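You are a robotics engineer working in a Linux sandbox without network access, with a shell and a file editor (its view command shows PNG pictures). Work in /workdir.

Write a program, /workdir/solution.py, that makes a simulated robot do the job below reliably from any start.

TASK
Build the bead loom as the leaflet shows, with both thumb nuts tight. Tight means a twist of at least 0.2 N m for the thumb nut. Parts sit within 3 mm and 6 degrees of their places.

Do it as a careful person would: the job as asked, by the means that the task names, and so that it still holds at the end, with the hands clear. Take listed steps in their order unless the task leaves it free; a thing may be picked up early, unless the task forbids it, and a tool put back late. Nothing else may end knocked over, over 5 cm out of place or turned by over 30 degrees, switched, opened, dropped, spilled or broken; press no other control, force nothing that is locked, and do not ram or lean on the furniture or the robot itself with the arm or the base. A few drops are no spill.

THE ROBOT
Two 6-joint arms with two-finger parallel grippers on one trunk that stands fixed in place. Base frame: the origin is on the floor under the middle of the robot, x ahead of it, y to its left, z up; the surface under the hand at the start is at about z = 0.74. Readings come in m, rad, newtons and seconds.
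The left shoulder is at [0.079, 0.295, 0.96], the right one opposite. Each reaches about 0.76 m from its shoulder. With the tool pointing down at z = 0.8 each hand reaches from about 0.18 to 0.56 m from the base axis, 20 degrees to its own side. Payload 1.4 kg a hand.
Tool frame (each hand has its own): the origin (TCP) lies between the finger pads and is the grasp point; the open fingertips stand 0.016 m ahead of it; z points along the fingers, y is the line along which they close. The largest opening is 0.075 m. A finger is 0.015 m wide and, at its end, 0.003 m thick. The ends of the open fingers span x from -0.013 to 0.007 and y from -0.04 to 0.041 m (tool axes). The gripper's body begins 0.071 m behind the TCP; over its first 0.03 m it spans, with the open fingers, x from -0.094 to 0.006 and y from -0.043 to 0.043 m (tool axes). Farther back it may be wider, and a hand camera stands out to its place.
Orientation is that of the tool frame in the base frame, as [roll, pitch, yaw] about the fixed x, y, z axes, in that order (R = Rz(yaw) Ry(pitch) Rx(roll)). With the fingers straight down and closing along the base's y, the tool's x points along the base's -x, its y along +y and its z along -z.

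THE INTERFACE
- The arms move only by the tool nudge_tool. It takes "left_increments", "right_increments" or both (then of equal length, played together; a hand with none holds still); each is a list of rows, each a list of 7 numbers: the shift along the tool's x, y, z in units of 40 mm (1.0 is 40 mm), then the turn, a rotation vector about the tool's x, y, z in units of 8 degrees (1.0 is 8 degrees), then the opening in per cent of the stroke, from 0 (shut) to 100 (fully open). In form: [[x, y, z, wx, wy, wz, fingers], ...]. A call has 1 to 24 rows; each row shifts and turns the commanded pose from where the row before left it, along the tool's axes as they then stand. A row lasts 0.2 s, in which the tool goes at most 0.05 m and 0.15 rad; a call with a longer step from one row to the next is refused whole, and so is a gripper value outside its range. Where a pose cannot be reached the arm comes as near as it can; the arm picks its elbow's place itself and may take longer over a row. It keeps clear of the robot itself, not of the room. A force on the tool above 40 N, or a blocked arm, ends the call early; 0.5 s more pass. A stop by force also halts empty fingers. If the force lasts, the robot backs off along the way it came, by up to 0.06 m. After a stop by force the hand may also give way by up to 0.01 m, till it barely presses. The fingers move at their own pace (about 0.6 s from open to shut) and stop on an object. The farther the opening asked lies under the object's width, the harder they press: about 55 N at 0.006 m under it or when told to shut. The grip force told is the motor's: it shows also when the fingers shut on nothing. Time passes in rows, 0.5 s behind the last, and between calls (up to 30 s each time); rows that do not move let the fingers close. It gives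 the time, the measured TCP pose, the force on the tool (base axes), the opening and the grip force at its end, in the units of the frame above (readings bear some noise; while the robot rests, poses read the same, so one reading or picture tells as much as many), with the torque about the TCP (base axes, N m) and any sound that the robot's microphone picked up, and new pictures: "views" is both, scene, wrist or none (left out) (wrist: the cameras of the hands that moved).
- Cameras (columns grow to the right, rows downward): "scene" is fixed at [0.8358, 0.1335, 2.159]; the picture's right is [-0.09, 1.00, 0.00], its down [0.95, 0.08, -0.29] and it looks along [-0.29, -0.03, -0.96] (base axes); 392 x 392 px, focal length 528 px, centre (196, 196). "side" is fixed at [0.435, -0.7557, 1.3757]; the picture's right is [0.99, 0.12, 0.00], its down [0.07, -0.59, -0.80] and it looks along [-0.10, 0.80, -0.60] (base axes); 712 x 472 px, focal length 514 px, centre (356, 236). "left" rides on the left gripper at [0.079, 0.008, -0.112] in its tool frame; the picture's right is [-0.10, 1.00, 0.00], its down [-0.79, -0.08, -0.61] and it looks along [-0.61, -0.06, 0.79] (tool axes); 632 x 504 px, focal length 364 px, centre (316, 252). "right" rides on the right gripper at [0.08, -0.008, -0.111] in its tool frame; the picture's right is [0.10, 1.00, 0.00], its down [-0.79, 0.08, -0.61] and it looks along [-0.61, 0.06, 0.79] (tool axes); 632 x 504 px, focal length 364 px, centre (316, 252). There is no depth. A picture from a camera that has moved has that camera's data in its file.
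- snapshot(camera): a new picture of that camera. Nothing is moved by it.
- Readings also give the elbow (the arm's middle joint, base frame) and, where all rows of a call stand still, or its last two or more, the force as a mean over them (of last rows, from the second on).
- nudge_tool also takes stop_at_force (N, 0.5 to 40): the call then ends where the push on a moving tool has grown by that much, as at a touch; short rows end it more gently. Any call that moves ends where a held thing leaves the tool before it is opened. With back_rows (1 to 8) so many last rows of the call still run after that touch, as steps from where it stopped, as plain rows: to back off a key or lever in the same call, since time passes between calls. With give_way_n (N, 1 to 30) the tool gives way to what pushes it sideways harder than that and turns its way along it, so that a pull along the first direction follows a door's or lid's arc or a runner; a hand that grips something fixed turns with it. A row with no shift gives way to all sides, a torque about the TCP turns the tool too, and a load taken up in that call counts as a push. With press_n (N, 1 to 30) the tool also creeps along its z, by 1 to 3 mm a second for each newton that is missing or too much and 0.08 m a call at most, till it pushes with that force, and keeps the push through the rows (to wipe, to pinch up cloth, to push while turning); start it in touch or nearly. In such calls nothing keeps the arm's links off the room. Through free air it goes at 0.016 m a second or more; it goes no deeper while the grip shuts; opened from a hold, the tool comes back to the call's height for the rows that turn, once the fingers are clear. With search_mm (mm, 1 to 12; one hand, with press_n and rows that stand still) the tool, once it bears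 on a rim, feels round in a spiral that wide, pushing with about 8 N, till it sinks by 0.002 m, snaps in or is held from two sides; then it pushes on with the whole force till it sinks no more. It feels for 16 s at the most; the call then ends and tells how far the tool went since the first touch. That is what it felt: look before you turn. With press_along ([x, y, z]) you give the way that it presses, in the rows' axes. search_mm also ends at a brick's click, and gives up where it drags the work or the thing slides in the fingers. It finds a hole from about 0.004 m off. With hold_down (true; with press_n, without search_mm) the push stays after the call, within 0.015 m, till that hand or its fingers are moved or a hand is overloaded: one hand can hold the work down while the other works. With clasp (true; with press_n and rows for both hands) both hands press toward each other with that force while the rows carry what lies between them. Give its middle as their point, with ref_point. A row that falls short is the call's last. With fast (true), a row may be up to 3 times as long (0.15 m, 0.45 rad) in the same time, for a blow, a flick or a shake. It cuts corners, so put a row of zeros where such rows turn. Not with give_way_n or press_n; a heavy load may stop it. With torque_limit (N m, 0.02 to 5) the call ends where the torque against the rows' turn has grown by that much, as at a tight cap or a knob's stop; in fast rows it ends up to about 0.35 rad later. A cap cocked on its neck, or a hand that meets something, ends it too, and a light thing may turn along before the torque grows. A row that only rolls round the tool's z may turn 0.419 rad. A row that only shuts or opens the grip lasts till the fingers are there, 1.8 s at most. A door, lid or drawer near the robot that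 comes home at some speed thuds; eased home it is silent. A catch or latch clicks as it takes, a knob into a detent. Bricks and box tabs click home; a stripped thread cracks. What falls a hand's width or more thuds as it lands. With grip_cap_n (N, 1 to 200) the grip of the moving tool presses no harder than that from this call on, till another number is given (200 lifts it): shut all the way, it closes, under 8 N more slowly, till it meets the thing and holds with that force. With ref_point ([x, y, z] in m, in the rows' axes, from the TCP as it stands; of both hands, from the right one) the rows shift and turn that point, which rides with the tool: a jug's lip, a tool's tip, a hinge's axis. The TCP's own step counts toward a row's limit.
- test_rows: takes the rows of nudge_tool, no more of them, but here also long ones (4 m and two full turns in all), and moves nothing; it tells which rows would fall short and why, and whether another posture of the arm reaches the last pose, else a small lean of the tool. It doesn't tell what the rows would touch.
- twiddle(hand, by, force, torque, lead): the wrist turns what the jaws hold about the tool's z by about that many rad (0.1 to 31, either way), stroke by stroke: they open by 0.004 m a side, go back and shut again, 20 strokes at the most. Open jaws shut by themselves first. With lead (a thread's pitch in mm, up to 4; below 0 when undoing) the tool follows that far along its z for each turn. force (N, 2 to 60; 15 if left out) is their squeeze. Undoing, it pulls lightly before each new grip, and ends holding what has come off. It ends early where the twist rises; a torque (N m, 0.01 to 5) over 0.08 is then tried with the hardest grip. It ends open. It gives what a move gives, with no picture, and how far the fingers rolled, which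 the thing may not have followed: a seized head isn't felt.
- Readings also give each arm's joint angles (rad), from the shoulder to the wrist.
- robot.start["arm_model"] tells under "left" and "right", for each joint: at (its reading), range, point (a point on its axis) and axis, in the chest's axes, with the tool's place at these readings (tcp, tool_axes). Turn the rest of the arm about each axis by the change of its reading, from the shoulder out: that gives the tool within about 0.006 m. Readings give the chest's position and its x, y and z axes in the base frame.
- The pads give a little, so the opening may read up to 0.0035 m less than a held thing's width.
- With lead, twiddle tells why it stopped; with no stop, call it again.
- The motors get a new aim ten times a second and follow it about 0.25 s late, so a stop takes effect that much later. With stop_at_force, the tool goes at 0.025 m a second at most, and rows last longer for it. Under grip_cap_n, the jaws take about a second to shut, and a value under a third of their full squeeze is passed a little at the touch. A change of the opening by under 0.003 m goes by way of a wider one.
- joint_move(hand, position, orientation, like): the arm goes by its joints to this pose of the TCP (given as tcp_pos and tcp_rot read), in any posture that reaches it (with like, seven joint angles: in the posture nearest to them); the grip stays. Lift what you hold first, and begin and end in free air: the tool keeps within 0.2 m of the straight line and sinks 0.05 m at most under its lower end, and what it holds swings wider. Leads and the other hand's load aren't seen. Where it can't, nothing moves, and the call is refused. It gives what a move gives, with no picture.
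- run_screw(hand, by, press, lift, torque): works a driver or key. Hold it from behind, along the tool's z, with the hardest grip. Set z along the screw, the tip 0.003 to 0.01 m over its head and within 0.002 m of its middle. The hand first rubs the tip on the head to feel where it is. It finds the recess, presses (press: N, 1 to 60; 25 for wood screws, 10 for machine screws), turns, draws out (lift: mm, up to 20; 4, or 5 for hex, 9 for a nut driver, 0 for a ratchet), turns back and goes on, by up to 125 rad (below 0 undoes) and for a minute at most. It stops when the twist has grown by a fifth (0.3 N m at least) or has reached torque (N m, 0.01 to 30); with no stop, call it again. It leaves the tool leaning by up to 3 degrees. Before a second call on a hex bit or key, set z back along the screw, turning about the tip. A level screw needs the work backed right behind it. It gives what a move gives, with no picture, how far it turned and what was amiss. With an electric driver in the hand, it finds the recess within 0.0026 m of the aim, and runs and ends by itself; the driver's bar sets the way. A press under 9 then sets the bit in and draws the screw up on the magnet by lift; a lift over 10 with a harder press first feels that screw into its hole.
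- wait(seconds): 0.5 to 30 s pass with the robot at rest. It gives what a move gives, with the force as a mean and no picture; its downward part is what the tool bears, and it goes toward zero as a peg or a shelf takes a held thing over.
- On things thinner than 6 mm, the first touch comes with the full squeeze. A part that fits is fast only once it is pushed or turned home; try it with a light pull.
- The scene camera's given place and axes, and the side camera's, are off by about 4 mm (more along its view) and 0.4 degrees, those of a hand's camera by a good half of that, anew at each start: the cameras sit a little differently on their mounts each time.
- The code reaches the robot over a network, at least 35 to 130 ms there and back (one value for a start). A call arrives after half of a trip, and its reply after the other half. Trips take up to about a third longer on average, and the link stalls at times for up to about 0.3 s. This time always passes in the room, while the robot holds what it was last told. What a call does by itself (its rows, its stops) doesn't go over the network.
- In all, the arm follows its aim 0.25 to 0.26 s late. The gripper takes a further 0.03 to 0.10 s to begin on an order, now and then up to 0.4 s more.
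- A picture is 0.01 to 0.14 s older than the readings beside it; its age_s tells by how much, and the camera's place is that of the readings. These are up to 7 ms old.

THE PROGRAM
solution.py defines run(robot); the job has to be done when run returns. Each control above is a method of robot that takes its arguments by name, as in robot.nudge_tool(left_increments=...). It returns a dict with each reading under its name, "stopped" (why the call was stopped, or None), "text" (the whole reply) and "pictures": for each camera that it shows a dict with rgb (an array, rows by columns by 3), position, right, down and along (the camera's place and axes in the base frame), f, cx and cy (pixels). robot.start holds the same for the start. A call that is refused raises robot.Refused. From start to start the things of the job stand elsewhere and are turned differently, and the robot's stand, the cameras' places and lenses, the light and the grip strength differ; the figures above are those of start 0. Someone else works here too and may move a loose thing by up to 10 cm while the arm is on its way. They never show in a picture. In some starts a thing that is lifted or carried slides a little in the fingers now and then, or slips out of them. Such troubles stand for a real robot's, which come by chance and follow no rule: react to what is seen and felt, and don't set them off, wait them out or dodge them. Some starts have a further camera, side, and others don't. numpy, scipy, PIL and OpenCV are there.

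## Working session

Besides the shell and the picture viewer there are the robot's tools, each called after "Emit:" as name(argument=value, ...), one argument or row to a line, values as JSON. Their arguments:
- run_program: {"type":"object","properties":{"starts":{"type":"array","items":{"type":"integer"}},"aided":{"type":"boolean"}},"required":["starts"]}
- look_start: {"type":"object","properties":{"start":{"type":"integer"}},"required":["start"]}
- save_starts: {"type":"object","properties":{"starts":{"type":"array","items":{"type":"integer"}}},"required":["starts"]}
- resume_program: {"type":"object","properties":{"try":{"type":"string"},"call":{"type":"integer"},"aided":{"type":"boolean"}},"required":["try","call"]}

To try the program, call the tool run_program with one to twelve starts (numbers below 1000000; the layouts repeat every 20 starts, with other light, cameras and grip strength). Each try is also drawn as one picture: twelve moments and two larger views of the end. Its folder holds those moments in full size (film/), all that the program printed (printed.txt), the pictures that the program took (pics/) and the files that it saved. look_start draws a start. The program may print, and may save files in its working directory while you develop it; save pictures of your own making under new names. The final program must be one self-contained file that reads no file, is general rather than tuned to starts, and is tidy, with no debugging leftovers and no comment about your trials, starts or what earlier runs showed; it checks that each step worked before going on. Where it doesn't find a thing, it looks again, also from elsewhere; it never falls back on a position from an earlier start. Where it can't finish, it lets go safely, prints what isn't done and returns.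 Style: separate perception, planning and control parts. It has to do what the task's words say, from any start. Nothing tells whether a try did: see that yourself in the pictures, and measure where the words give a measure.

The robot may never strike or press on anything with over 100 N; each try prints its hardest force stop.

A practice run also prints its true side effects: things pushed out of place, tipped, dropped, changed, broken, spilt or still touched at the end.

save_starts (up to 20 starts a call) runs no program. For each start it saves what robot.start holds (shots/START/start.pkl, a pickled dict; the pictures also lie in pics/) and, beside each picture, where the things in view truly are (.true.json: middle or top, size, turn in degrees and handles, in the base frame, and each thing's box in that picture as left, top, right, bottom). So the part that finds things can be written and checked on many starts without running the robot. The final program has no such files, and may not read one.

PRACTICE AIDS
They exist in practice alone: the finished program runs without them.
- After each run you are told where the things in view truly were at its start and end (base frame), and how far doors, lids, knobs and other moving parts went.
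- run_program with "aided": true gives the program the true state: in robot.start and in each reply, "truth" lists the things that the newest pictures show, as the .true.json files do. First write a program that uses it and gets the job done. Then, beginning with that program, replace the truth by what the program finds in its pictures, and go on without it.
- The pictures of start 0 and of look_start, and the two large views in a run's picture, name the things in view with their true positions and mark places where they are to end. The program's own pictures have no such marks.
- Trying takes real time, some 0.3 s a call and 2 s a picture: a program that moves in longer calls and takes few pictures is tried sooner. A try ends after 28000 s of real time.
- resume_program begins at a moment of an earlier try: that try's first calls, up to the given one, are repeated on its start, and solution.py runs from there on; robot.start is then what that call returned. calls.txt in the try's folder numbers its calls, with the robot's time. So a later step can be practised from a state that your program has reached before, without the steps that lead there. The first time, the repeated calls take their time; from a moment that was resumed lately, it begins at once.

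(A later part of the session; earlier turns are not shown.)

```bash
cd /workdir; cat src/p8*.py
```

```text
# ==================================================================================================
# Control: looking, picking, inserting and tightening
# ==================================================================================================

class Worker:
    """The skills of both arms. Each one checks its result and raises Trouble if it did not work."""

    SEATED = 2.4
    TIGHT, STALLED = 0.52, 0.40  # torque readings in N m, which include the wrist's friction

    def __init__(self, robot):
        self.robot, self.world = robot, World()
        self.base, self.turned = self.world.base, Counter()
        self.arms = {hand: Arm(robot, hand) for hand in self.world.hands.values()}
        picture = robot.start["pictures"]["scene"]
        axes = np.transpose([picture["right"], picture["down"], picture["along"]])
        place = pose_of(Rotation.from_matrix(axes).as_matrix(), np.array(picture["position"]) * 1000)
        self.scene = Frame(self.world.filter, None, place, spread(6, 6, 10, 0.6, 0.6, 0.6))

    def note(self, *words):
        pass

    def view(self, arm):
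        pictures = arm.reply["pictures"] or self.robot.snapshot(camera=arm.name)["pictures"]
        return View(pictures[arm.name], arm.hand.camera)

    def see(self, arm, first=(), sure=()):
        """Updates the world from the arm's newest picture. The bodies in sure must not be missed in it."""
        view = self.view(arm)
        if self.base in sure and self.base.known:
            self.world.relocate(view)
        matches = self.world.observe(view, first)
        for body in sure:
            match = matches.get(body)
            if not body.known or match and match.count > 30 and match.score < World.GOOD_FIT:
                if body.parent is not arm.hand:
                    self.doubt(body, matches)
                raise Trouble(f"the {body.kind.name} is not where it was")
        return matches

    def doubt(self, body, matches):
        """Gives up the place of a body that did not show, or that of its holder if that did not either."""
        holder = matches.get(body.parent)
        (body.parent if body.parent and not (holder and holder.score > World.SURE_FIT) else body).lose()

    def travel(self, arm, goal, look=True):
        if arm.calls > 4:
            arm.reset()
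        arm.follow(route(self.world, arm.hand, goal), look)

    def park(self, arm):
        goal = parking_pose(arm.hand.side)
        if norm(arm.hand.pose[:3, 3] - goal[:3, 3]) > 45:
            self.travel(arm, goal, look=False)

    def use(self, hand):
        """The hand's arm, after the other one has made room."""
        for other, arm in self.arms.items():
            if other is not hand:
                self.park(arm)
        return self.arms[hand]

    def check_grip(self, arm):
        """Gives up a part that has left the fingers."""
        for body in self.world.held(arm.hand):
            if arm.opening > 0 or arm.hand.width < 4:
                body.lose()

    def look_from(self, hand, lookout, first=(), calibrate=False):
        """Looks at the table from a pose, also for what is missing there. Returns the matches."""
        arm = self.use(hand)
        arm.opening = arm.opening if self.world.held(hand) else FULL_OPENING
        try:
            self.travel(arm, lookout)
        except Trouble:
            self.check_grip(arm)
        if calibrate:
            self.world.calibrate(self.view(arm))
        matches = self.see(arm, first)
        Search(self.world, self.view(arm)).discover(body for body in self.world.missing() if not body.handled)
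        return matches

    def look_from_above(self):
        """Looks for the large things with the fixed camera."""
        view = View(self.robot.snapshot(camera="scene")["pictures"]["scene"], self.scene)
        Search(self.world, view).discover([body for body in self.world.missing() if body.kind in (BASE, LEAFLET)])

    def survey(self):
        """Clears the view, then looks over the whole table, which also calibrates the arms."""
        for hand in sorted(self.arms, key=lambda hand: -hand.side * hand.pose[1, 3]):
            self.arms[hand].jump(joint_angles(hand.side, parking_pose(hand.side)))
        self.look_from_above()
        for hand in self.arms:
            for index, lookout in enumerate(lookouts(hand, LOOKOUTS)):
                self.look_from(hand, lookout, calibrate=index == 0)

    def search(self, body):
        """Looks for a missing body around its last place, if it had one, and then all over the table."""
        last = body.pose
        hint, may_have_fallen = np.r_[last[:2, 3], TABLE], body.kind in STANCES and last[2, 3] > 0
        views = [(hand, lookout) for hand in self.arms for lookout in lookouts(hand, LOOKOUTS + MORE_LOOKOUTS)]
        views.sort(key=lambda view: off_centre(view[1], hint))
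        for hand, lookout in close_views(self.world, hint) + views[:6] + sorted(views[6:], key=lambda view: view[0].side):
            self.look_from(hand, lookout)
            if may_have_fallen and not body.found and Sweep(self.world, self.view(self.arms[hand])).spot(body):
                self.confirm(body, hand.camera.pose[:3, 3])
            if body.found:
                return
        body.local = last
        for arm in self.arms.values():
            self.park(arm)
        self.look_from_above()

    def confirm(self, body, eye):
        """Looks at a find from another side than that eye's, and gives it up if it does not show there."""
        middle = carry(body.pose, body.kind.middle)
        views = [(hand, lookout) for hand, lookout in close_views(self.world, middle)
                 if unit(carry(lookout, CAMERA_PLACE) - middle) @ unit(eye - middle) < np.cos(15 * DEG)]
        for hand, lookout in views:
            match = self.look_from(hand, lookout, [body]).get(body)
            if match and match.count > 30:
                return None if match.score > World.GOOD_FIT else body.lose()

    def inspect(self, bodies):
        """Looks at parts on the base from several sides, and gives up those that do not show."""
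        scores = {body: [] for body in bodies}
        for hand, lookout in close_views(self.world, self.base.pose[:3, 3] + 40 * Z):
            for body, match in self.look_from(hand, lookout, [self.base, *bodies]).items():
                if body in scores and match and match.count > 30:
                    scores[body].append(match.score)
            self.note("inspect", [(body.kind.name, np.round(found, 2).tolist()) for body, found in scores.items()])
            if all(max(found, default=0) > World.SURE_FIT for found in scores.values()):
                break
        for body, found in scores.items():
            if max(found, default=1) < World.GOOD_FIT:
                body.lose()

    def aim_at(self, arm, goal, run_up, point, tolerance, bodies):
        """Brings the tool to goal(), as seen, until a point of its frame is within tolerance sideways."""
        for attempt in range(5):
            arm.settle(goal(), shift(*run_up) @ goal())
            self.see(arm, bodies, bodies)
            miss = carry(arm.hand.pose, point) - carry(goal(), point)
            turned = norm(to_twist(inverse(goal()) @ arm.hand.pose)[3:])
            self.note("aim", miss, turned / DEG)
            if norm(miss[:2]) < tolerance * (1 + 0.2 * attempt) and abs(miss[2]) < 3 and turned < 1.5 * DEG:
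                break

    def grip(self, plan):
        """Shuts the fingers on a part."""
        arm, body, grasp = self.use(plan.hand), plan.body, plan.grasp
        bodies = [body.parent, body] if body.parent else [body]
        way, planned = upward(body.pose @ grasp.tool), body.pose

        def above(height):
            return shift(*way * height) @ body.pose @ grasp.tool

        arm.opening = min(grasp.width + 2 * plan.gap, FULL_OPENING)
        self.travel(arm, within_reach(arm.hand, above(grasp.depth + 35)))
        self.see(arm, bodies, [body])
        if norm(carry(planned, body.kind.hull) - carry(body.pose, body.kind.hull)).max() > 18:
            raise Trouble(f"the {body.kind.name} has moved")
        self.aim_at(arm, lambda: above(grasp.depth + 5), 10 * way, 8 * Z, 1.5, bodies)
        for _ in range(3):
            arm.glide(above(0), look=True)
            self.see(arm, bodies)
            miss = (arm.hand.pose - above(0))[:3, 3]
            self.note("at grasp", miss)
            if norm(miss[:2]) < 2.5 and miss[2] < 2:
                break
        arm.relax()
        arm.set_opening(0, grip_cap_n=200)
        if abs(arm.hand.width - grasp.width + 1) > 3.5:
            raise Trouble(f"the fingers closed to {arm.hand.width:.0f} mm on a {body.kind.name}")

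    def pick(self, plan):
        arm, body = self.arms[plan.hand], plan.body
        self.grip(plan)
        self.world.take(body, arm.hand)
        arm.glide(shift(z=22) @ arm.hand.pose, look=True)
        self.see(arm, [body], [body])
        self.note("in hand", to_twist(plan.grasp.tool @ body.local) * [1, 1, 1, 57, 57, 57], arm.hand.width)

    def put_down(self, body, pose):
        """Lays a part on the table."""
        arm = self.use(body.parent)
        self.travel(arm, within_reach(arm.hand, shift(z=25) @ pose @ inverse(body.local)))
        self.see(arm, [body])
        tool = pose @ inverse(body.local)
        arm.glide(shift(z=-3) @ tool, 3, push=1.0)
        arm.relax()
        arm.set_opening(arm.hand.width + 12)
        body.put_on_table(shift(*(arm.hand.pose - tool)[:2, 3]) @ pose)
        arm.withdraw(30, look=True)
        self.see(arm, [body], [body])

    def drag(self, plan, goal):
        """Slides the base by its pegs."""
        arm, base = self.arms[plan.hand], self.base
        self.grip(plan)
        hold = inverse(base.pose) @ arm.hand.pose
        for pose in between(base.pose, goal, 1 + int(separation(base.pose, goal, 150) / 50)):
            arm.glide(pose @ hold, 3, look=True)
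            base.put_on_table(levelled(arm.hand.pose @ inverse(hold)))
            self.see(arm, [base], [base])
            self.note("dragged", to_twist(inverse(pose) @ base.pose) * [1, 1, 1, 57, 57, 57], arm.reply.get("truth"))
        arm.relax()
        arm.set_opening(FULL_OPENING)
        arm.withdraw(35, look=True)
        self.see(arm, [base], [base])

    def rake(self, plan):
        """Draws a part nearer with the tips of the shut fingers, after which it has to be found anew."""
        arm, body = self.use(plan.hand), plan.body
        local = inverse(body.pose) @ plan.tool

        def above(height):
            return shift(z=height) @ body.pose @ local

        arm.opening = 0
        self.travel(arm, within_reach(arm.hand, above(40)))
        self.see(arm, [body], [body])
        self.aim_at(arm, lambda: above(12), 10 * Z, 16 * Z, 2.0, [body])
        arm.glide(above(-2), 3, push=1.5)
        self.note("rake from", (arm.hand.pose - above(0))[:3, 3])
        arm.glide(shift(*plan.pull) @ above(-3), 4, look=True, push=1.5)
        self.note("rake to", (arm.hand.pose - above(0))[:3, 3])
        body.local = shift(*plan.pull) @ body.pose
        body.lose()
        self.see(arm)
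        arm.withdraw(40)

    def insert(self, body, seat, local):
        """Carries a part over its seat, feels it home into this pose on the base and lets go."""
        arm, base = self.use(body.parent), self.base

        def above(height):
            return base.pose @ shift(z=height) @ local @ inverse(body.local)

        def height():
            self.see(arm, [base, body])
            self.note("at", to_twist(inverse(base.pose @ local) @ body.pose) * [1, 1, 1, 57, 57, 57])
            return (body.pose - base.pose @ local)[2, 3]

        inward = base.pose[:3, 0] * -np.sign(local[0, 3]) * (8 if body.kind is BAR else 0)
        self.travel(arm, within_reach(arm.hand, shift(*2 * inward) @ above(seat.depth + 20)))
        self.see(arm, [base, body], [base, body])
        tip = carry(body.local, Z * (-TENON if body.kind is CHEEK else 0))
        for _ in range(3):
            self.aim_at(arm, lambda: above(seat.depth + 3.5), 10 * Z + inward, tip, 1.1, [base, body])
            if self.sink(arm, above, height, seat.depth):
                break
            arm.glide(above(seat.depth + 8))
        else:
            raise Trouble(f"the {body.kind.name} does not go into its place")
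        arm.relax()
        arm.set_opening(arm.hand.width + 9)
        self.world.seat(body, base, local)
        arm.withdraw(30, look=True)
        self.see(arm, [base, body], [body])
        self.note("seated", to_twist(inverse(base.pose @ local) @ body.pose) * [1, 1, 1, 57, 57, 57])
        if not is_seated(self.world, body, seat):
            self.inspect([body])
        if body.known and not is_seated(self.world, body, seat):
            body.put_on_things(body.pose)
            raise Trouble(f"the {body.kind.name} sits askew")

    def sink(self, arm, above, height, depth):
        """Lowers a part from over its first touch, wiggling where it catches. Tells whether it is seated."""
        now, stuck = depth + 3.5, 0
        for _ in range(11):
            before = now
            if stuck:
                self.note("wiggle")
                arm.wiggle(above(now), 1 + 2.5 * stuck, 30 * stuck, 2.5)
                now = height()
                stuck = (stuck + 1) * (now > before - 2.5)
            else:
                goal = max(depth - 5.5 if now > depth - 2 else now - 14, -2)
                arm.glide(above(goal), 4, look=True, push=1.0 * (goal < 0 and now < depth - 2))
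                now = height()
                stuck = int(now > max(goal, 0) + 3 or now > before - 1.5)
            if now < (min(2 * self.SEATED, depth / 3) if stuck > 1 else self.SEATED):
                return True
            if stuck > 3:
                break
        return False

    def tighten(self, nut, seat):
        """Runs a nut down with light strokes, in which the fingers slip once it is snug, then tightens it."""
        base, local = self.base, shift(z=-THREAD) @ seat.local
        strokes = choose_strokes(self.world, nut, base.pose @ local)
        if not strokes:
            raise Trouble("no hand has room to turn the nut")
        hand, tilt, headings = strokes
        arm, first, middle, last = self.use(hand), headings[0], headings[len(headings) // 2], headings[-1]
        self.note("strokes", hand.name, tilt, first, last)

        def at(heading):
            return nut_tool(base.pose @ local, heading, tilt)

        def swing(start, end, lifts=(0,), **options):
            angles = start + (end - start) * eased(2 + int(abs(end - start) / 14))
            poses = [shift(z=lift) @ at(start) for lift in lifts[1:]] + [shift(z=lifts[-1]) @ at(a) for a in angles]
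            arm.follow(np.array([hand.readings_at(pose) for pose in poses]), rest=2, fast=True, **options)

        arm.opening = NUT_OPENING
        self.travel(arm, within_reach(hand, shift(z=40) @ at(middle)))
        self.see(arm, [base, nut], [base, nut])
        self.aim_at(arm, lambda: shift(z=NUT_LIFT) @ at(middle), 10 * Z, 8 * Z, 1.5, [base])
        heading, snug = middle, False
        for stroke in range(int(4000 / (first - last))):
            lifts = np.linspace(0, NUT_LIFT, 4)[0 if stroke else -1:]
            swing(heading, first, lifts, look=True, opening=NUT_OPENING)
            self.see(arm, [base], [base])
            if arm.calls > 16:
                arm.reset()
            miss = (hand.pose - shift(z=NUT_LIFT) @ at(first))[:3, 3]
            arm.glide(at(first), 7)
            self.note("stroke", self.turned[nut], miss, (hand.pose - at(first))[:3, 3], arm.reply.get("truth"))
            if snug or self.turned[nut] > 360 * THREAD - 60 and stroke % 2 == 0:
                heading, snug = self.wrench(arm, at, first, last), False
                if heading is None:
                    break
            else:
                try:
                    swing(first, last, opening=0, grip_cap_n=8)
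                    snug = arm.twist() > 0.15
                except Trouble:
                    snug = True
                heading = min(headings, key=lambda angle: norm(to_twist(inverse(at(angle)) @ hand.pose)[3:]))
                self.note("   end", heading, (hand.pose - at(heading))[:3, 3], arm.twist() * 100, hand.width)
                if abs(hand.width - 25.5) > 3.5:
                    raise Trouble("the fingers lost the nut")
            self.turned[nut] += first - (heading or last)
            nut.put(base, shift(z=max(0, THREAD - self.turned[nut] / 360)) @ local,
                    spread(0.3, 0.3, 1.5, 0.5, 0.5, 0), spread(0, 0, 3, 0, 0, 0))
        else:
            raise Trouble("the nut does not get tight")
        arm.relax()
        arm.set_opening(NUT_OPENING)
        nut.put(base, local, spread(0.3, 0.3, 1, 0.5, 0.5, 0), spread(0, 0, 3, 0, 0, 0))
        arm.withdraw(30, look=True)
        self.see(arm, [base, nut])
        self.note("nut at", (nut.pose - base.pose @ local)[:3, 3], arm.reply.get("truth"))

    def wrench(self, arm, at, heading, last):
        """Turns the nut by small steps with a hard grip. Returns None once it is tight, else the heading reached."""
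        arm.relax()
        arm.set_opening(0, grip_cap_n=200)
        if abs(arm.hand.width - 25) > 3.5:
            raise Trouble("the fingers missed the nut")
        before, twists = self.base.pose, [0.0]
        while heading > last:
            heading -= 10 if twists[-1] < 0.25 else 4
            arm.follow(np.array([arm.hand.readings_at(at(heading))]), look=twists[-1] > 0.3, push=2.0, rest=2)
            twists.append(arm.twist())
            if twists[-2] > 0.3:
                self.see(arm, [self.base])
            spun = -to_twist(inverse(before) @ self.base.pose)[5] / DEG
            self.note("step", heading, twists[-1] * 100, spun, arm.reply.get("truth"))
            if sum(twists[-2:]) / 2 > (self.STALLED if spun > 3 else self.TIGHT) or spun > 8:
                return None
        arm.relax()
        return heading


# ==================================================================================================
# The job
# ==================================================================================================

class Job:
    """Goes through the steps of the leaflet, and sets each one right before going on."""

    ATTEMPTS, REMOTE, AWKWARD = 10, 612, 7

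    def __init__(self, robot):
        self.worker = Worker(robot)
        self.world, self.seats, self.parts, self.tight = self.worker.world, [], {}, set()
        self.setbacks, self.vain_searches, self.shifts, self.insertions = (Counter() for _ in range(4))

    def is_filled(self, index):
        return index in self.parts and self.parts[index].parent is self.world.base

    def is_done(self, index):
        return self.is_filled(index) and (self.seats[index].kind is not NUT or self.parts[index] in self.tight)

    def undone(self):
        return [index for index in range(len(self.seats)) if not self.is_done(index)]

    def locate(self, bodies):
        """Looks for all that is missing, and harder for these bodies if none is known. Returns the known ones."""
        for body in self.world.missing():
            needed = not any(part.known for part in bodies) and any(body in (part, part.parent) for part in bodies)
            if not body.found and self.vain_searches[body] < (3 if needed else 1):
                self.worker.search(body)
                self.vain_searches[body] += not body.found
        if not any(body.known for body in bodies):
            raise Trouble(f"the {bodies[0].kind.name} is nowhere to be seen")
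        return [body for body in bodies if body.known]

    def draw_base_near(self):
        base = self.world.base
        if remoteness(base.pose) > self.REMOTE and self.shifts[base] < 4 and (drag := choose_drag(self.world)):
            self.shifts[base] += 1
            self.worker.note("drag", drag[0].hand.name, drag[0].cost, drag[1][:2])
            self.worker.drag(*drag)

    def fetch(self, spare, empty):
        """Takes a part for the first of the empty seats. One that lies awkwardly is only put in a better place."""
        part, plan = choose_pick(self.world, spare, empty[:len(spare)], self.setbacks)
        cost, stage = plan.cost if plan else np.inf, None
        if cost > self.AWKWARD and self.shifts[part] < 3:
            picks = pick_plans(self.world, part).values()
            remote = all(pick.cost > {BAR: self.AWKWARD, NUT: 30}.get(part.kind, np.inf) for pick in picks)
            if remote and part.kind in (BAR, NUT) and (rake := choose_rake(self.world, part)):
                self.shifts[part] += 1
                self.worker.note("rake", part.kind.name, cost, rake.hand.name, rake.cost, rake.pull)
                return self.worker.rake(rake)
            staged = choose_stage(self.world, part, picks, empty[0])
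            if staged and staged.cost + self.AWKWARD < cost:
                plan, stage = staged.plan, staged.pose
                self.shifts[part] += 1
        if not plan:
            raise Trouble(f"the {part.kind.name} cannot be brought to its place")
        self.worker.note("plan", part.kind.name, plan.hand.name, plan.cost, plan.gap, plan.grasp.width)
        self.setbacks[plan.key] += 0.6
        self.insertions[part] = 0
        self.worker.pick(plan)
        if stage is not None:
            self.worker.note("stage", stage[:3, 3])
            self.worker.put_down(part, stage)

    def lay_aside(self, part, seat=None):
        """Puts a part from a hand on the table, if it can be, so that it may be taken to the seat from there."""
        grasp = Grasp(inverse(part.local), part.parent.width, 0, 0)
        plans = [Plan(0, part.parent, part, grasp, 6, None)]
        staged = seat and choose_stage(self.world, part, plans, seat) or choose_stage(self.world, part, plans, None)
        if staged:
            self.worker.put_down(part, staged.pose)

    def fill(self, index):
        """Brings a seat nearer to being filled: by taking a part, by moving one, or by putting it in."""
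        seat, world = self.seats[index], self.world
        self.locate([world.base])
        spare = self.locate([body for body in world.bodies if body.kind is seat.kind and body.parent is not world.base])
        self.parts = {k: body for k, body in self.parts.items() if self.is_filled(k)}
        for body in spare:
            if not body.parent and is_seated(world, body, seat):
                self.parts[index] = body
                return world.seat(body, world.base, inverse(world.base.pose) @ body.pose)
        for body in world.in_hands():
            if body not in spare:
                self.lay_aside(body)
        if not world.in_hands():
            self.draw_base_near()
            empty = [other for k, other in enumerate(self.seats) if other.kind is seat.kind and k not in self.parts]
            self.fetch(spare, empty)
        for part in set(world.in_hands()) & set(spare):
            local = choose_place(world, part, seat)
            self.insertions[part] += 1
            if local is None or self.insertions[part] % 3 == 0:
                self.lay_aside(part, seat)
            else:
                self.parts[index] = part
                self.worker.insert(part, seat, local)

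    def step(self, index):
        if not self.is_filled(index):
            self.fill(index)
        if self.is_filled(index) and not self.is_done(index):
            self.locate([self.world.base])
            self.worker.tighten(self.parts[index], self.seats[index])
            self.tight.add(self.parts[index])
        if not self.undone():
            self.worker.inspect([part for part in self.parts.values() if part.kind in (ROLLER, REED, TEAL, RED)])

    def recover(self):
        """Finds out which hands still hold a part, opens the others and raises them all."""
        for hand, arm in self.worker.arms.items():
            self.worker.check_grip(arm)
            if hand.pose[2, 3] < TABLE + 130:
                arm.relax()
                if not self.world.held(hand):
                    arm.set_opening(hand.width + 10 * (arm.opening == 0))
                arm.withdraw(45)

    def build(self):
        self.worker.survey()
        self.locate([self.world.base])
        self.world.mark_borders()
        self.seats, attempts, shaken = seats(self.world.base.pose), Counter(), False
        while self.undone() and attempts[index := self.undone()[0]] < self.ATTEMPTS:
            attempts[index] += 1
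            try:
                if shaken:
                    self.recover()
                shaken = True
                self.step(index)
                shaken = False
                self.worker.note("done", index)
            except Trouble as trouble:
                self.worker.note("TROUBLE", trouble)
                print(f"Setback: {trouble}.")

    def finish(self):
        """Lets go of everything, moves the hands clear and reports."""
        with suppress(Trouble):
            self.recover()
            for part in self.world.in_hands():
                self.lay_aside(part)
        for arm in self.worker.arms.values():
            with suppress(Trouble):
                self.worker.park(arm)
        undone = [self.seats[index].kind.name for index in self.undone()] if self.seats else ["everything"]
        print("Not done: " + ", ".join(undone) if undone else "The loom is built and both nuts are tight.")


def run(robot):
    job = Job(robot)
    try:
        job.build()
    except Trouble as trouble:
        print(f"Giving up: {trouble}.")
    finally:
        job.finish()
```

```bash
cd /workdir; cat src/p4*.py src/p5*.py
```

```text
@dataclass(eq=False)
class Kind:
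    name: str
    shape: Shape
    axis: np.ndarray = None  # the axis of a round part, about which it looks the same

    def __post_init__(self):
        corners = np.vstack(self.shape.corners)
        self.hull = corners[ConvexHull(corners).vertices]
        self.middle, self.half = (corners.max(0) + corners.min(0)) / 2, np.ptp(corners, axis=0) / 2
        self.radius = norm(corners - self.middle).max()


BASE, STAND, REST = Kind("base", base_shape()), Kind("stand", stand_shape()), Kind("rest", rest_shape())
CHEEK, BAR, LEAFLET = Kind("cheek", cheek_shape()), Kind("bar", bar_shape()), Kind("leaflet", leaflet_shape())
ROLLER, REED, NUT = Kind("roller", roller_shape(), X), Kind("reed", reed_shape(), X), Kind("nut", nut_shape(), Z)
TEAL, RED = Kind("teal spool", spool_shape(), Z), Kind("red spool", spool_shape(), Z)
TRUNK = Kind("trunk", trunk_shape())


STOCK = [BASE, LEAFLET, REST, REST, STAND, STAND, BAR, BAR, TEAL, RED, NUT, NUT]
CONTENTS = {STAND: [(CHEEK, shift(0, 24, 16)), (CHEEK, shift(0, -24, 16))],
            REST: [(ROLLER, shift(0, 24, 19.7)), (REED, shift(0, -24.4, 20))]}
# The ways in which each part can lie on the table.
STANCES = {CHEEK: [shift(z=5.9) @ turn(X, way * np.pi / 2) for way in (1, -1)],
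           ROLLER: [shift(z=11)], REED: [shift(z=6)], BAR: [SAME],
           NUT: [SAME, shift(z=12.9) @ ALONG_X, shift(z=NUT_HEIGHT) @ turn(X, np.pi)],
           TEAL: [SAME, shift(z=17) @ ALONG_X], RED: [SAME, shift(z=17) @ ALONG_X]}


class Body(Frame):
    """A thing on the table, in another thing or in a hand."""

    def __init__(self, estimates, kind):
        super().__init__(estimates, None, SAME, np.zeros((6, 6)))
        self.kind, self.slack = kind, np.zeros((6, 6))
        self.found, self.handled, self.misses = False, False, 0

    @property
    def known(self):
        return self.found and (not isinstance(self.parent, Body) or self.parent.known)

    def put(self, parent, local, cov, slack, axes=SAME):
        """Sets the pose anew. cov is its uncertainty and slack how it may be moved, both in these axes."""
        convert = adjoint(axes)
        if self.kind.axis is not None:
            convert[3:] -= np.outer(self.kind.axis, self.kind.axis @ convert[3:])
        self.parent, self.local, self.found, self.misses = parent, local, True, 0
        self.slack = convert @ slack @ convert.T
        self.filter.loosen(self, convert @ cov @ convert.T, keep=0)

    def put_on_table(self, pose):
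        self.put(None, pose, spread(8, 8, 0.2, 0.05, 0.05, 4), spread(8, 8, 0, 0, 0, 6), level_axes(pose))

    def put_on_things(self, pose):
        self.put(None, pose, spread(8, 8, 6, 8, 8, 4), spread(5, 5, 3, 4, 4, 5), level_axes(pose))

    def lose(self):
        """Forgets where the body is, but for a hint where to look first."""
        self.local, self.parent, self.found = self.pose, None, False


class World:
    """All that is known about the hands and the things, kept up to date from pictures."""

    GOOD_FIT, SURE_FIT = 0.45, 0.58

    def __init__(self):
        self.filter = Filter()
        self.hands = {name: Hand(self.filter, name) for name in SIDES}
        self.bodies = []
        for kind in STOCK:
            holder = self.add(kind)
            for part, local in CONTENTS.get(kind, []):
                self.add(part).put(holder, local, spread(1, 1, 0.5, 1, 1, 1), spread(3, 3, 3, 3, 3, 3))
        self.base, self.borders = self.bodies[0], None

    def add(self, kind):
        self.bodies.append(Body(self.filter, kind))
        return self.bodies[-1]

    def missing(self):
        return [body for body in self.bodies if not body.found]

    def held(self, hand):
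        return [body for body in self.bodies if body.parent is hand]

    def in_hands(self):
        return [body for body in self.bodies if isinstance(body.parent, Hand)]

    def mark_borders(self):
        """Takes the ground that the things span as the part of the table that is sure to be there."""
        corners = np.vstack([carry(body.pose, body.kind.hull) for body in self.bodies if body.known])
        self.borders = ConvexHull(corners[:, :2]).equations

    def overhang(self, points):
        """How far points lie outside the borders."""
        return (points[..., :2] @ self.borders[:, :2].T + self.borders[:, 2]).max(-1)

    def clearance(self, poses, points, without=()):
        """For each pose, how far points that ride with it stay from the table and the things."""
        points = points @ poses[:, :3, :3].transpose(0, 2, 1) + poses[:, None, :3, 3]
        gaps = np.minimum(points[..., 2] - TABLE + 7, 30) * (points[..., 2] > TABLE + 0.3)
        things = [(body.kind, body.pose) for body in self.bodies if body.known and body not in without]
        for kind, pose in things + [(TRUNK, SAME)]:
            local, solids = carry(inverse(pose), points), kind.shape.planes
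            near = (np.abs(local - kind.middle) < kind.half + 30).all(-1)
            planes, starts = np.vstack(solids), np.cumsum([0] + [len(solid) for solid in solids[:-1]])
            distances = np.maximum.reduceat(local[near] @ planes[:, :3].T + planes[:, 3], starts, axis=1)
            gaps[near] = np.minimum(gaps[near], distances.min(1, initial=30))
        return gaps.min(1)

    def solids(self, view, pose, kind, without=()):
        """The convex solids, in the camera's frame, that may hide a thing of this kind at this pose."""
        back = inverse(view.camera.pose)
        target, shapes = carry(back @ pose, kind.middle), []
        for body in self.bodies:
            if body.known and body not in without:
                middle = carry(back @ body.pose, body.kind.middle)
                nearest = target * np.clip(middle @ target / (target @ target), 0, 1)
                if norm(middle - nearest) < body.kind.radius + kind.radius:
                    shapes.append((body.kind.shape, body.pose))
        if view.camera.parent:
            shapes += view.camera.parent.parts()
        return [planes @ inverse(back @ place) for shape, place in shapes for planes in shape.planes]

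    def relation(self, view, frame):
        """A frame's pose as the camera sees it, the Jacobian of its twist and that twist's covariance."""
        jacobian = adjoint(inverse(frame.pose)) @ (frame.jacobian() - view.camera.jacobian())
        return inverse(view.camera.pose) @ frame.pose, jacobian, jacobian @ self.filter.cov @ jacobian.T

    def absorb(self, view, frame, match, doubt):
        """Updates the filter with a match whose twist is, beyond its noise, uncertain by doubt."""
        soften = np.linalg.inv(np.eye(6) + match.information @ doubt)
        self.filter.update(self.relation(view, frame)[1], soften @ match.information, soften @ match.pull)

    def track(self, view, body, loose=True):
        """Fits a body near where it is expected. Returns the match, or None if it is out of sight.

        A loose body may also have been moved a little.
        """
        shape, others = body.kind.shape, self.solids(view, body.pose, body.kind, [body])
        pose, _, prior = self.relation(view, body)
        pixel = norm(pose[:3, 3]) / view.focal
        doubt = spread(*[0.4 * pixel] * 3, *[0.25 * pixel / body.kind.radius / DEG] * 3)
        ray = pose[:3, 3] @ pose[:3, :3] * 0.6 * pixel / body.kind.radius
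        doubt[:3, :3] += np.outer(ray, ray)
        match = view.match(shape, pose, others, prior + doubt)
        if loose and match and match.score < 0.85:
            moved = view.match(shape, pose, others, prior + doubt + body.slack)
            if moved and moved.score > max(match.score + 0.08, self.GOOD_FIT + 0.08):
                self.filter.loosen(body, body.slack)
                match = moved
        if not match or match.score < self.GOOD_FIT:
            return match
        jump = norm(match.twist[:3]) + norm(match.twist[3:]) * body.kind.radius
        if jump > 8:
            self.absorb(view, body, match, doubt + spread(*[jump / 30] * 3, *[jump / 30 / body.kind.radius / DEG] * 3))
            pose, _, prior = self.relation(view, body)
            match = view.match(shape, pose, others, prior + 4 * doubt)
        if match:
            self.absorb(view, body, match, doubt)
        return match

    def relocate(self, view):
        """Allows for an unusual error of the arm, if the base fits well with it but not without."""
        base, cov = self.base, self.filter.cov.copy()

        def score():
            pose, _, prior = self.relation(view, base)
            match = view.match(BASE.shape, pose, self.solids(view, base.pose, BASE, [base]), prior + base.slack)
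            return match.score if match and match.count > 100 else self.SURE_FIT

        if score() < self.SURE_FIT:
            self.filter.loosen(view.camera.parent, spread(7, 7, 7, 1.5, 1.5, 1.5))
            if score() < self.SURE_FIT + 0.1:
                self.filter.cov = cov

    def observe(self, view, first=()):
        """Tracks all known bodies in a picture, the named and the large ones first. Returns their matches.

        A thing on the table that twice fails to show where it should is taken to have been moved.
        """
        bodies = [*first] + sorted((body for body in self.bodies if body not in first), key=lambda body: -body.kind.radius)
        matches = {body: self.track(view, body, body in first or not body.parent) for body in bodies if body.known}
        for body, match in matches.items():
            if match and match.score > self.SURE_FIT:
                body.misses = 0
            elif match and match.score < 0.33 and match.count > 60 and not body.parent:
                body.misses += norm(body.pose[:3, 3] - view.camera.pose[:3, 3]) < 480
                if body.misses > 1:
                    body.lose()
        return matches

    def take(self, body, hand):
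        """Hands a body to the fingers that have shut on it."""
        local, body.handled = inverse(hand.pose) @ body.pose, True
        body.put(hand, local, spread(1.2, 1.2, 1.0, 1.5, 2, 1.5), spread(4, 0.3, 4, 1, 8, 1), inverse(local))

    def seat(self, body, holder, local):
        """Records that a body sits in another, with a little play."""
        body.put(holder, local, spread(0.4, 0.4, 0.3, 1, 0.5, 1), spread(2, 2, 3, 3, 3, 3))

    def calibrate(self, view):
        """Finds how the camera sits on its hand from the outline of the open fingers."""
        hand = view.camera.parent
        pose, _, prior = self.relation(view, hand)
        match = view.match(hand.JAWS, pose, [], prior)
        if match and match.score > 0.7:
            self.absorb(view, hand, match, spread(0.5, 0.3, 0.7, 2, 2, 2))
        return match


# ==================================================================================================
# Perception: finding things whose place is not known
# ==================================================================================================

Sighting = namedtuple("Sighting", "score pose")


def paints(view):
    """Masks of what differs from the table, judged against the colour of the wood nearby."""
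    image = view.image + 2
    red, green, blue = image.transpose(2, 0, 1)
    bright = red + green + blue
    wood = (red > 1.3 * blue) & (green > 0.66 * red) & (green < 1.02 * red) & (bright > 0.6 * np.percentile(bright, 85))
    colour = np.median(image[wood] if wood.any() else image.reshape(-1, 3), axis=0)
    wood &= norm(image / bright[..., None] - colour / colour.sum()) < 0.06
    coarse = cv2.resize(np.dstack([image * wood[..., None], wood]), None, fx=1 / 8, fy=1 / 8, interpolation=cv2.INTER_AREA)
    coarse = cv2.GaussianBlur(coarse, (0, 0), 5) + 0.02 * np.r_[colour, 1].astype(np.float32)
    relative = image / cv2.resize(coarse[..., :3] / coarse[..., 3:], tuple(view.size))
    red, green, blue = relative.transpose(2, 0, 1)
    return {"odd": norm(relative - 1) > 0.27, "dark": green < 0.7, "white": (blue > 1.2 * red) & (green > 0.7),
            "teal": green > 1.5 * red, "red": red > 1.8 * green, "warm": red > 0.9 * green}


def silhouette(view, shapes):
    """The mask of the pixels that shapes cover at their poses."""
    mask, back = np.zeros(view.image.shape[:2], np.uint8), inverse(view.camera.pose)
    for shape, pose in shapes:
        for corners in (carry(back @ pose, corners) for corners in shape.corners):
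            if (corners[:, 2] > 1).all():
                outline = np.clip(view.project(corners), -5000, 5000).round().astype(np.int32)
                cv2.fillConvexPoly(mask, cv2.convexHull(outline), 1)
    return mask


class Search:
    """Finds things in a picture: footprints vote for likely places, and the edge fit decides."""

    TABLE_X, TABLE_Y, SMALL_X, NEAR = (170, 900), (-720, 720), 800, 570
    LOOKS = {BASE: {"dark": 0.4}, STAND: {"dark": 0.2}, REST: {"dark": 0.5}, BAR: {"dark": 0.7},
             LEAFLET: {"white": 0.4}, TEAL: {"teal": 0.06, "white": 0.15}, RED: {"red": 0.06, "white": 0.15},
             NUT: {"odd": 0.5}, ROLLER: {"dark": 0.4, "warm": 0.6}, REED: {"odd": 0.4}, CHEEK: {"warm": 0.6}}

    def __init__(self, world, view):
        self.world, self.view, self.paints = world, view, paints(view)
        self.back = inverse(view.camera.pose)

    def unexplained(self):
        shapes = [(body.kind.shape, body.pose) for body in self.world.bodies if body.known]
        shapes += self.view.camera.parent.parts() if self.view.camera.parent else []
        return cv2.dilate(silhouette(self.view, shapes), np.ones((5, 5))) == 0

    def votes(self, evidence, points):
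        pixels = self.view.project(points)
        columns, rows = np.moveaxis(np.clip(pixels + 1.5, 0, self.view.size + 1).astype(int), -1, 0)
        return evidence[rows, columns]

    def likely_poses(self, kind, free, count=3):
        """Poses in which the thing's footprint covers odd pixels with the table around it, and their spacing."""
        leaning = kind is LEAFLET
        evidence = np.pad(np.where(self.paints["white" if leaning else "odd"], 1, -1).astype(np.float32) * free, 1)
        face, corners = (LEAFLET_BOARD, [(0, -209, 0), (297, 209, 0)]) if leaning else (SAME, kind.hull)
        middle, half = (np.max(corners, 0) + np.min(corners, 0)) / 2, np.ptp(corners, axis=0) / 2 * [1, 1, 0]
        pitch, grid = float(np.clip(half[:2].min() / 4, 3, 14)), np.mgrid[-1:1:5j, -1:1:5j, 0:1].reshape(3, -1).T
        inner, ring = 0.7 * half * grid, (half + 7 + pitch) * grid[np.abs(grid).max(1) == 1]
        weights = np.r_[[1 / len(inner)] * len(inner), [-0.7 / len(ring)] * len(ring)].astype(np.float32)
        probes = carry(face, middle + np.vstack([inner, ring]))
        spots = np.mgrid[slice(*self.TABLE_X, pitch), slice(*self.TABLE_Y, pitch), TABLE:TABLE + 1].reshape(3, -1).T
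        seen = carry(self.back, spots + probes.mean(0))
        near = (kind is BASE) | (norm(seen) < self.NEAR) & (spots[:, 0] < self.SMALL_X)
        spots = spots[leaning | near & (self.votes(evidence, seen) > 0)]
        seen = carry(self.back, spots)[:, None].astype(np.float32)
        headings = range(-60, 61, 5) if leaning else range(0, 180, 180 if abs(half[0] - half[1]) < 1 else 10)
        turns = [turn(Z, heading * DEG) for heading in headings]
        votes = np.array([self.votes(evidence, seen + np.float32(probes @ (self.back @ turned)[:3, :3].T)) @ weights
                          for turned in turns])
        best, poses = votes.max(0), []
        while len(poses) < count and best.max(initial=0) > (1.37 if kind is BAR else 0.9):
            index = best.argmax()
            poses.append(shift(*spots[index]) @ turns[votes[:, index].argmax()])
            best[norm(spots - spots[index]) < norm(half)] = 0
        return poses, pitch

    def looks_right(self, kind, shape, pose, free):
        covered = (silhouette(self.view, [(shape, pose)]) > 0) & free
        return covered.sum() > 40 and all(self.paints[paint][covered].mean() > share
                                          for paint, share in self.LOOKS[kind].items())

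    def fit(self, kind, shape, poses, reach):
        """The edge fits of a shape that lies on the table near each of these poses."""
        others = self.world.solids(self.view, poses[0], kind)
        for pose in poses:
            level = adjoint(level_axes(pose))
            prior = level @ spread(reach, reach, 1, 0.3, 0.3, 6) @ level.T
            match = self.view.match(shape, self.back @ pose, others, prior)
            if match and match.count > min(3 * kind.radius, 100):
                x, y, _, _, _, angle = np.linalg.solve(level, match.twist)
                yield Sighting(match.score, pose_of(turn(Z, angle)[:3, :3] @ pose[:3, :3], pose[:3, 3] + (x, y, 0)))

    def sightings(self, body):
        """Places that look like the body, with all that sits in it, standing on the table."""
        kind, shape, free = body.kind, Shape(body.kind.shape.step), self.unexplained()
        shape.join(kind.shape, SAME)
        for part in self.world.held(body):
            shape.join(part.kind.shape, part.local)
        poses, pitch = self.likely_poses(kind, free)
        for pose in poses:
            if kind is BASE and pose[:3, 0] @ body.pose[:3, 0] < 0:
                pose = pose @ turn(Z, np.pi)
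            if self.looks_right(kind, shape, pose, free):
                turned = [pose @ turn(Z, heading * DEG) for heading in range(0, 360, 15 if kind in CONTENTS else 360)]
                for sighting in self.fit(kind, shape, turned, 1.3 * pitch):
                    if sighting.score > 0.73 and self.looks_right(kind, shape, sighting.pose, free):
                        yield sighting

    def discover(self, bodies):
        """Puts those of the missing bodies that stand on the table in the picture into the world."""
        for body in bodies:
            sightings = self.sightings(body) if body.kind in STOCK else []
            sighting = max(sightings, key=lambda sighting: sighting.score, default=None)
            if sighting:
                body.put_on_table(sighting.pose)
                self.world.track(self.view, body)


class Sweep(Search):
    """Finds a fallen part, on the table or on other things, by the edges that nothing else explains."""

    TILE, PITCH, NEAR, LEVELS = 100, 4, 430, (0, 8, 16, 28, 44, 62)

    def __init__(self, world, view):
        super().__init__(world, view)
        self.things = [body for body in world.bodies if body.known]
        screens = [(body.kind.shape, body.pose) for body in self.things if body.kind is LEAFLET]
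        self.free = cv2.dilate(silhouette(view, screens + view.camera.parent.parts()), np.ones((5, 5))) == 0
        self.fresh = self.free.astype(np.float32)
        for body in self.things:
            for pixel in self.samples(body.kind, body.pose, [body]).pixels:
                cv2.circle(self.fresh, pixel.round().astype(int).tolist(), 3, 0, -1)
        self.field = cv2.GaussianBlur(view.directions * self.fresh[..., None], (0, 0), 2)

    def samples(self, kind, pose, without=()):
        return self.view.samples(kind.shape, self.back @ pose, self.world.solids(self.view, pose, kind, without))

    def tiles(self, kind):
        """The middles of squares in sight, at each level at which something there could bear the part."""
        tops = np.vstack([[(0, 0, TABLE)]] + [carry(body.pose, body.kind.shape.edges[:, 0])
                                              for body in self.things if body.kind is not LEAFLET])
        for x, y in itertools.product(range(*self.TABLE_X, self.TILE), range(*self.TABLE_Y, self.TILE)):
            seen = carry(self.back, (x, y, TABLE))
            if 0 < seen[2] and norm(seen) < self.NEAR and self.view.inside(self.view.project(seen), -50):
                top = tops[norm(tops[:, :2] - (x, y)) < 0.7 * self.TILE + kind.radius, 2].max(initial=TABLE)
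                yield from (shift(x, y, TABLE + level) for level in self.LEVELS if TABLE + level < top + 5)

    def best_shift(self, kind, pose):
        """The pose, shifted within its tile to where its edges meet most fresh ones, with that merit."""
        points, tangents, _ = kind.shape.seen_from(inverse(self.back @ pose)[:3, 3])
        chosen = np.linspace(0, len(points) - 1, 48).astype(int)
        starts, ends = (carry(self.back @ pose, p[chosen]) for p in (points, points + tangents))
        along = unit(self.view.project(ends) - self.view.project(starts))
        doubled = np.c_[along[:, 1] ** 2 - along[:, 0] ** 2, -2 * along.prod(1)]
        span = slice(-self.TILE / 2, self.TILE / 2, self.PITCH)
        offsets = np.mgrid[span, span, 0:1].reshape(3, -1).T
        pixels = self.view.project(np.float32(starts) + np.float32(offsets @ self.back[:3, :3].T)[:, None])
        merits = self.view.lookup(self.field, pixels, cv2.BORDER_CONSTANT).reshape(len(offsets), -1) @ doubled.ravel()
        return Sighting(merits.max(), shift(*offsets[merits.argmax()]) @ pose)

    def fallen_sightings(self, kind):
        """Poses that look like a part of this kind, each with whether it lies flat on the table."""
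        guesses = []
        for stance in STANCES[kind] + [SAME] * (kind is CHEEK):
            spin = 360 if kind is CHEEK else 1 if kind.axis is Z and stance[2, 2] ** 2 > 0.5 else 180 + 180 * (kind is NUT)
            headings = np.arange(0, spin, 450 / kind.radius)
            found = [(self.best_shift(kind, tile @ turn(Z, heading * DEG) @ stance), tile[2, 3] == TABLE)
                     for tile in self.tiles(kind) for heading in headings]
            for flat in (True, False):
                guesses += sorted((item for item in found if item[1] == flat), key=lambda item: -item[0].score)[:6]
        for guess, flat in guesses:
            level = adjoint(level_axes(guess.pose))
            prior = level @ (spread(4, 4, 0.5, 0.3, 0.3, 5) if flat else spread(4, 4, 6, 12, 12, 5)) @ level.T
            pose, others = guess.pose, self.world.solids(self.view, guess.pose, kind)
            for share in (1, 0.3):
                match = self.view.match(kind.shape, self.back @ pose, others, share * prior)
                pose = pose @ from_twist(match.twist) if match else pose
            pixels = self.samples(kind, pose).pixels
            borne = self.world.clearance(pose[None], np.vstack([kind.hull, kind.shape.rods[:, :3]]))[0] < 14
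            if match and borne and len(pixels) > 40 and self.looks_right(kind, kind.shape, pose, self.free):
                fresh = self.view.lookup(self.fresh, pixels[None]).mean()
                yield Sighting(match.score * min(1, fresh / 0.7) - 0.04 * (not flat), pose), flat

    def spot(self, body):
        """Puts a missing part into the world if the picture shows it. Tells whether it does."""
        sighting, flat = max(self.fallen_sightings(body.kind), key=lambda item: item[0].score, default=(None, None))
        if sighting and sighting.score > 0.6:
            (body.put_on_table if flat else body.put_on_things)(sighting.pose)
            self.world.track(self.view, body)
        return body.found
```

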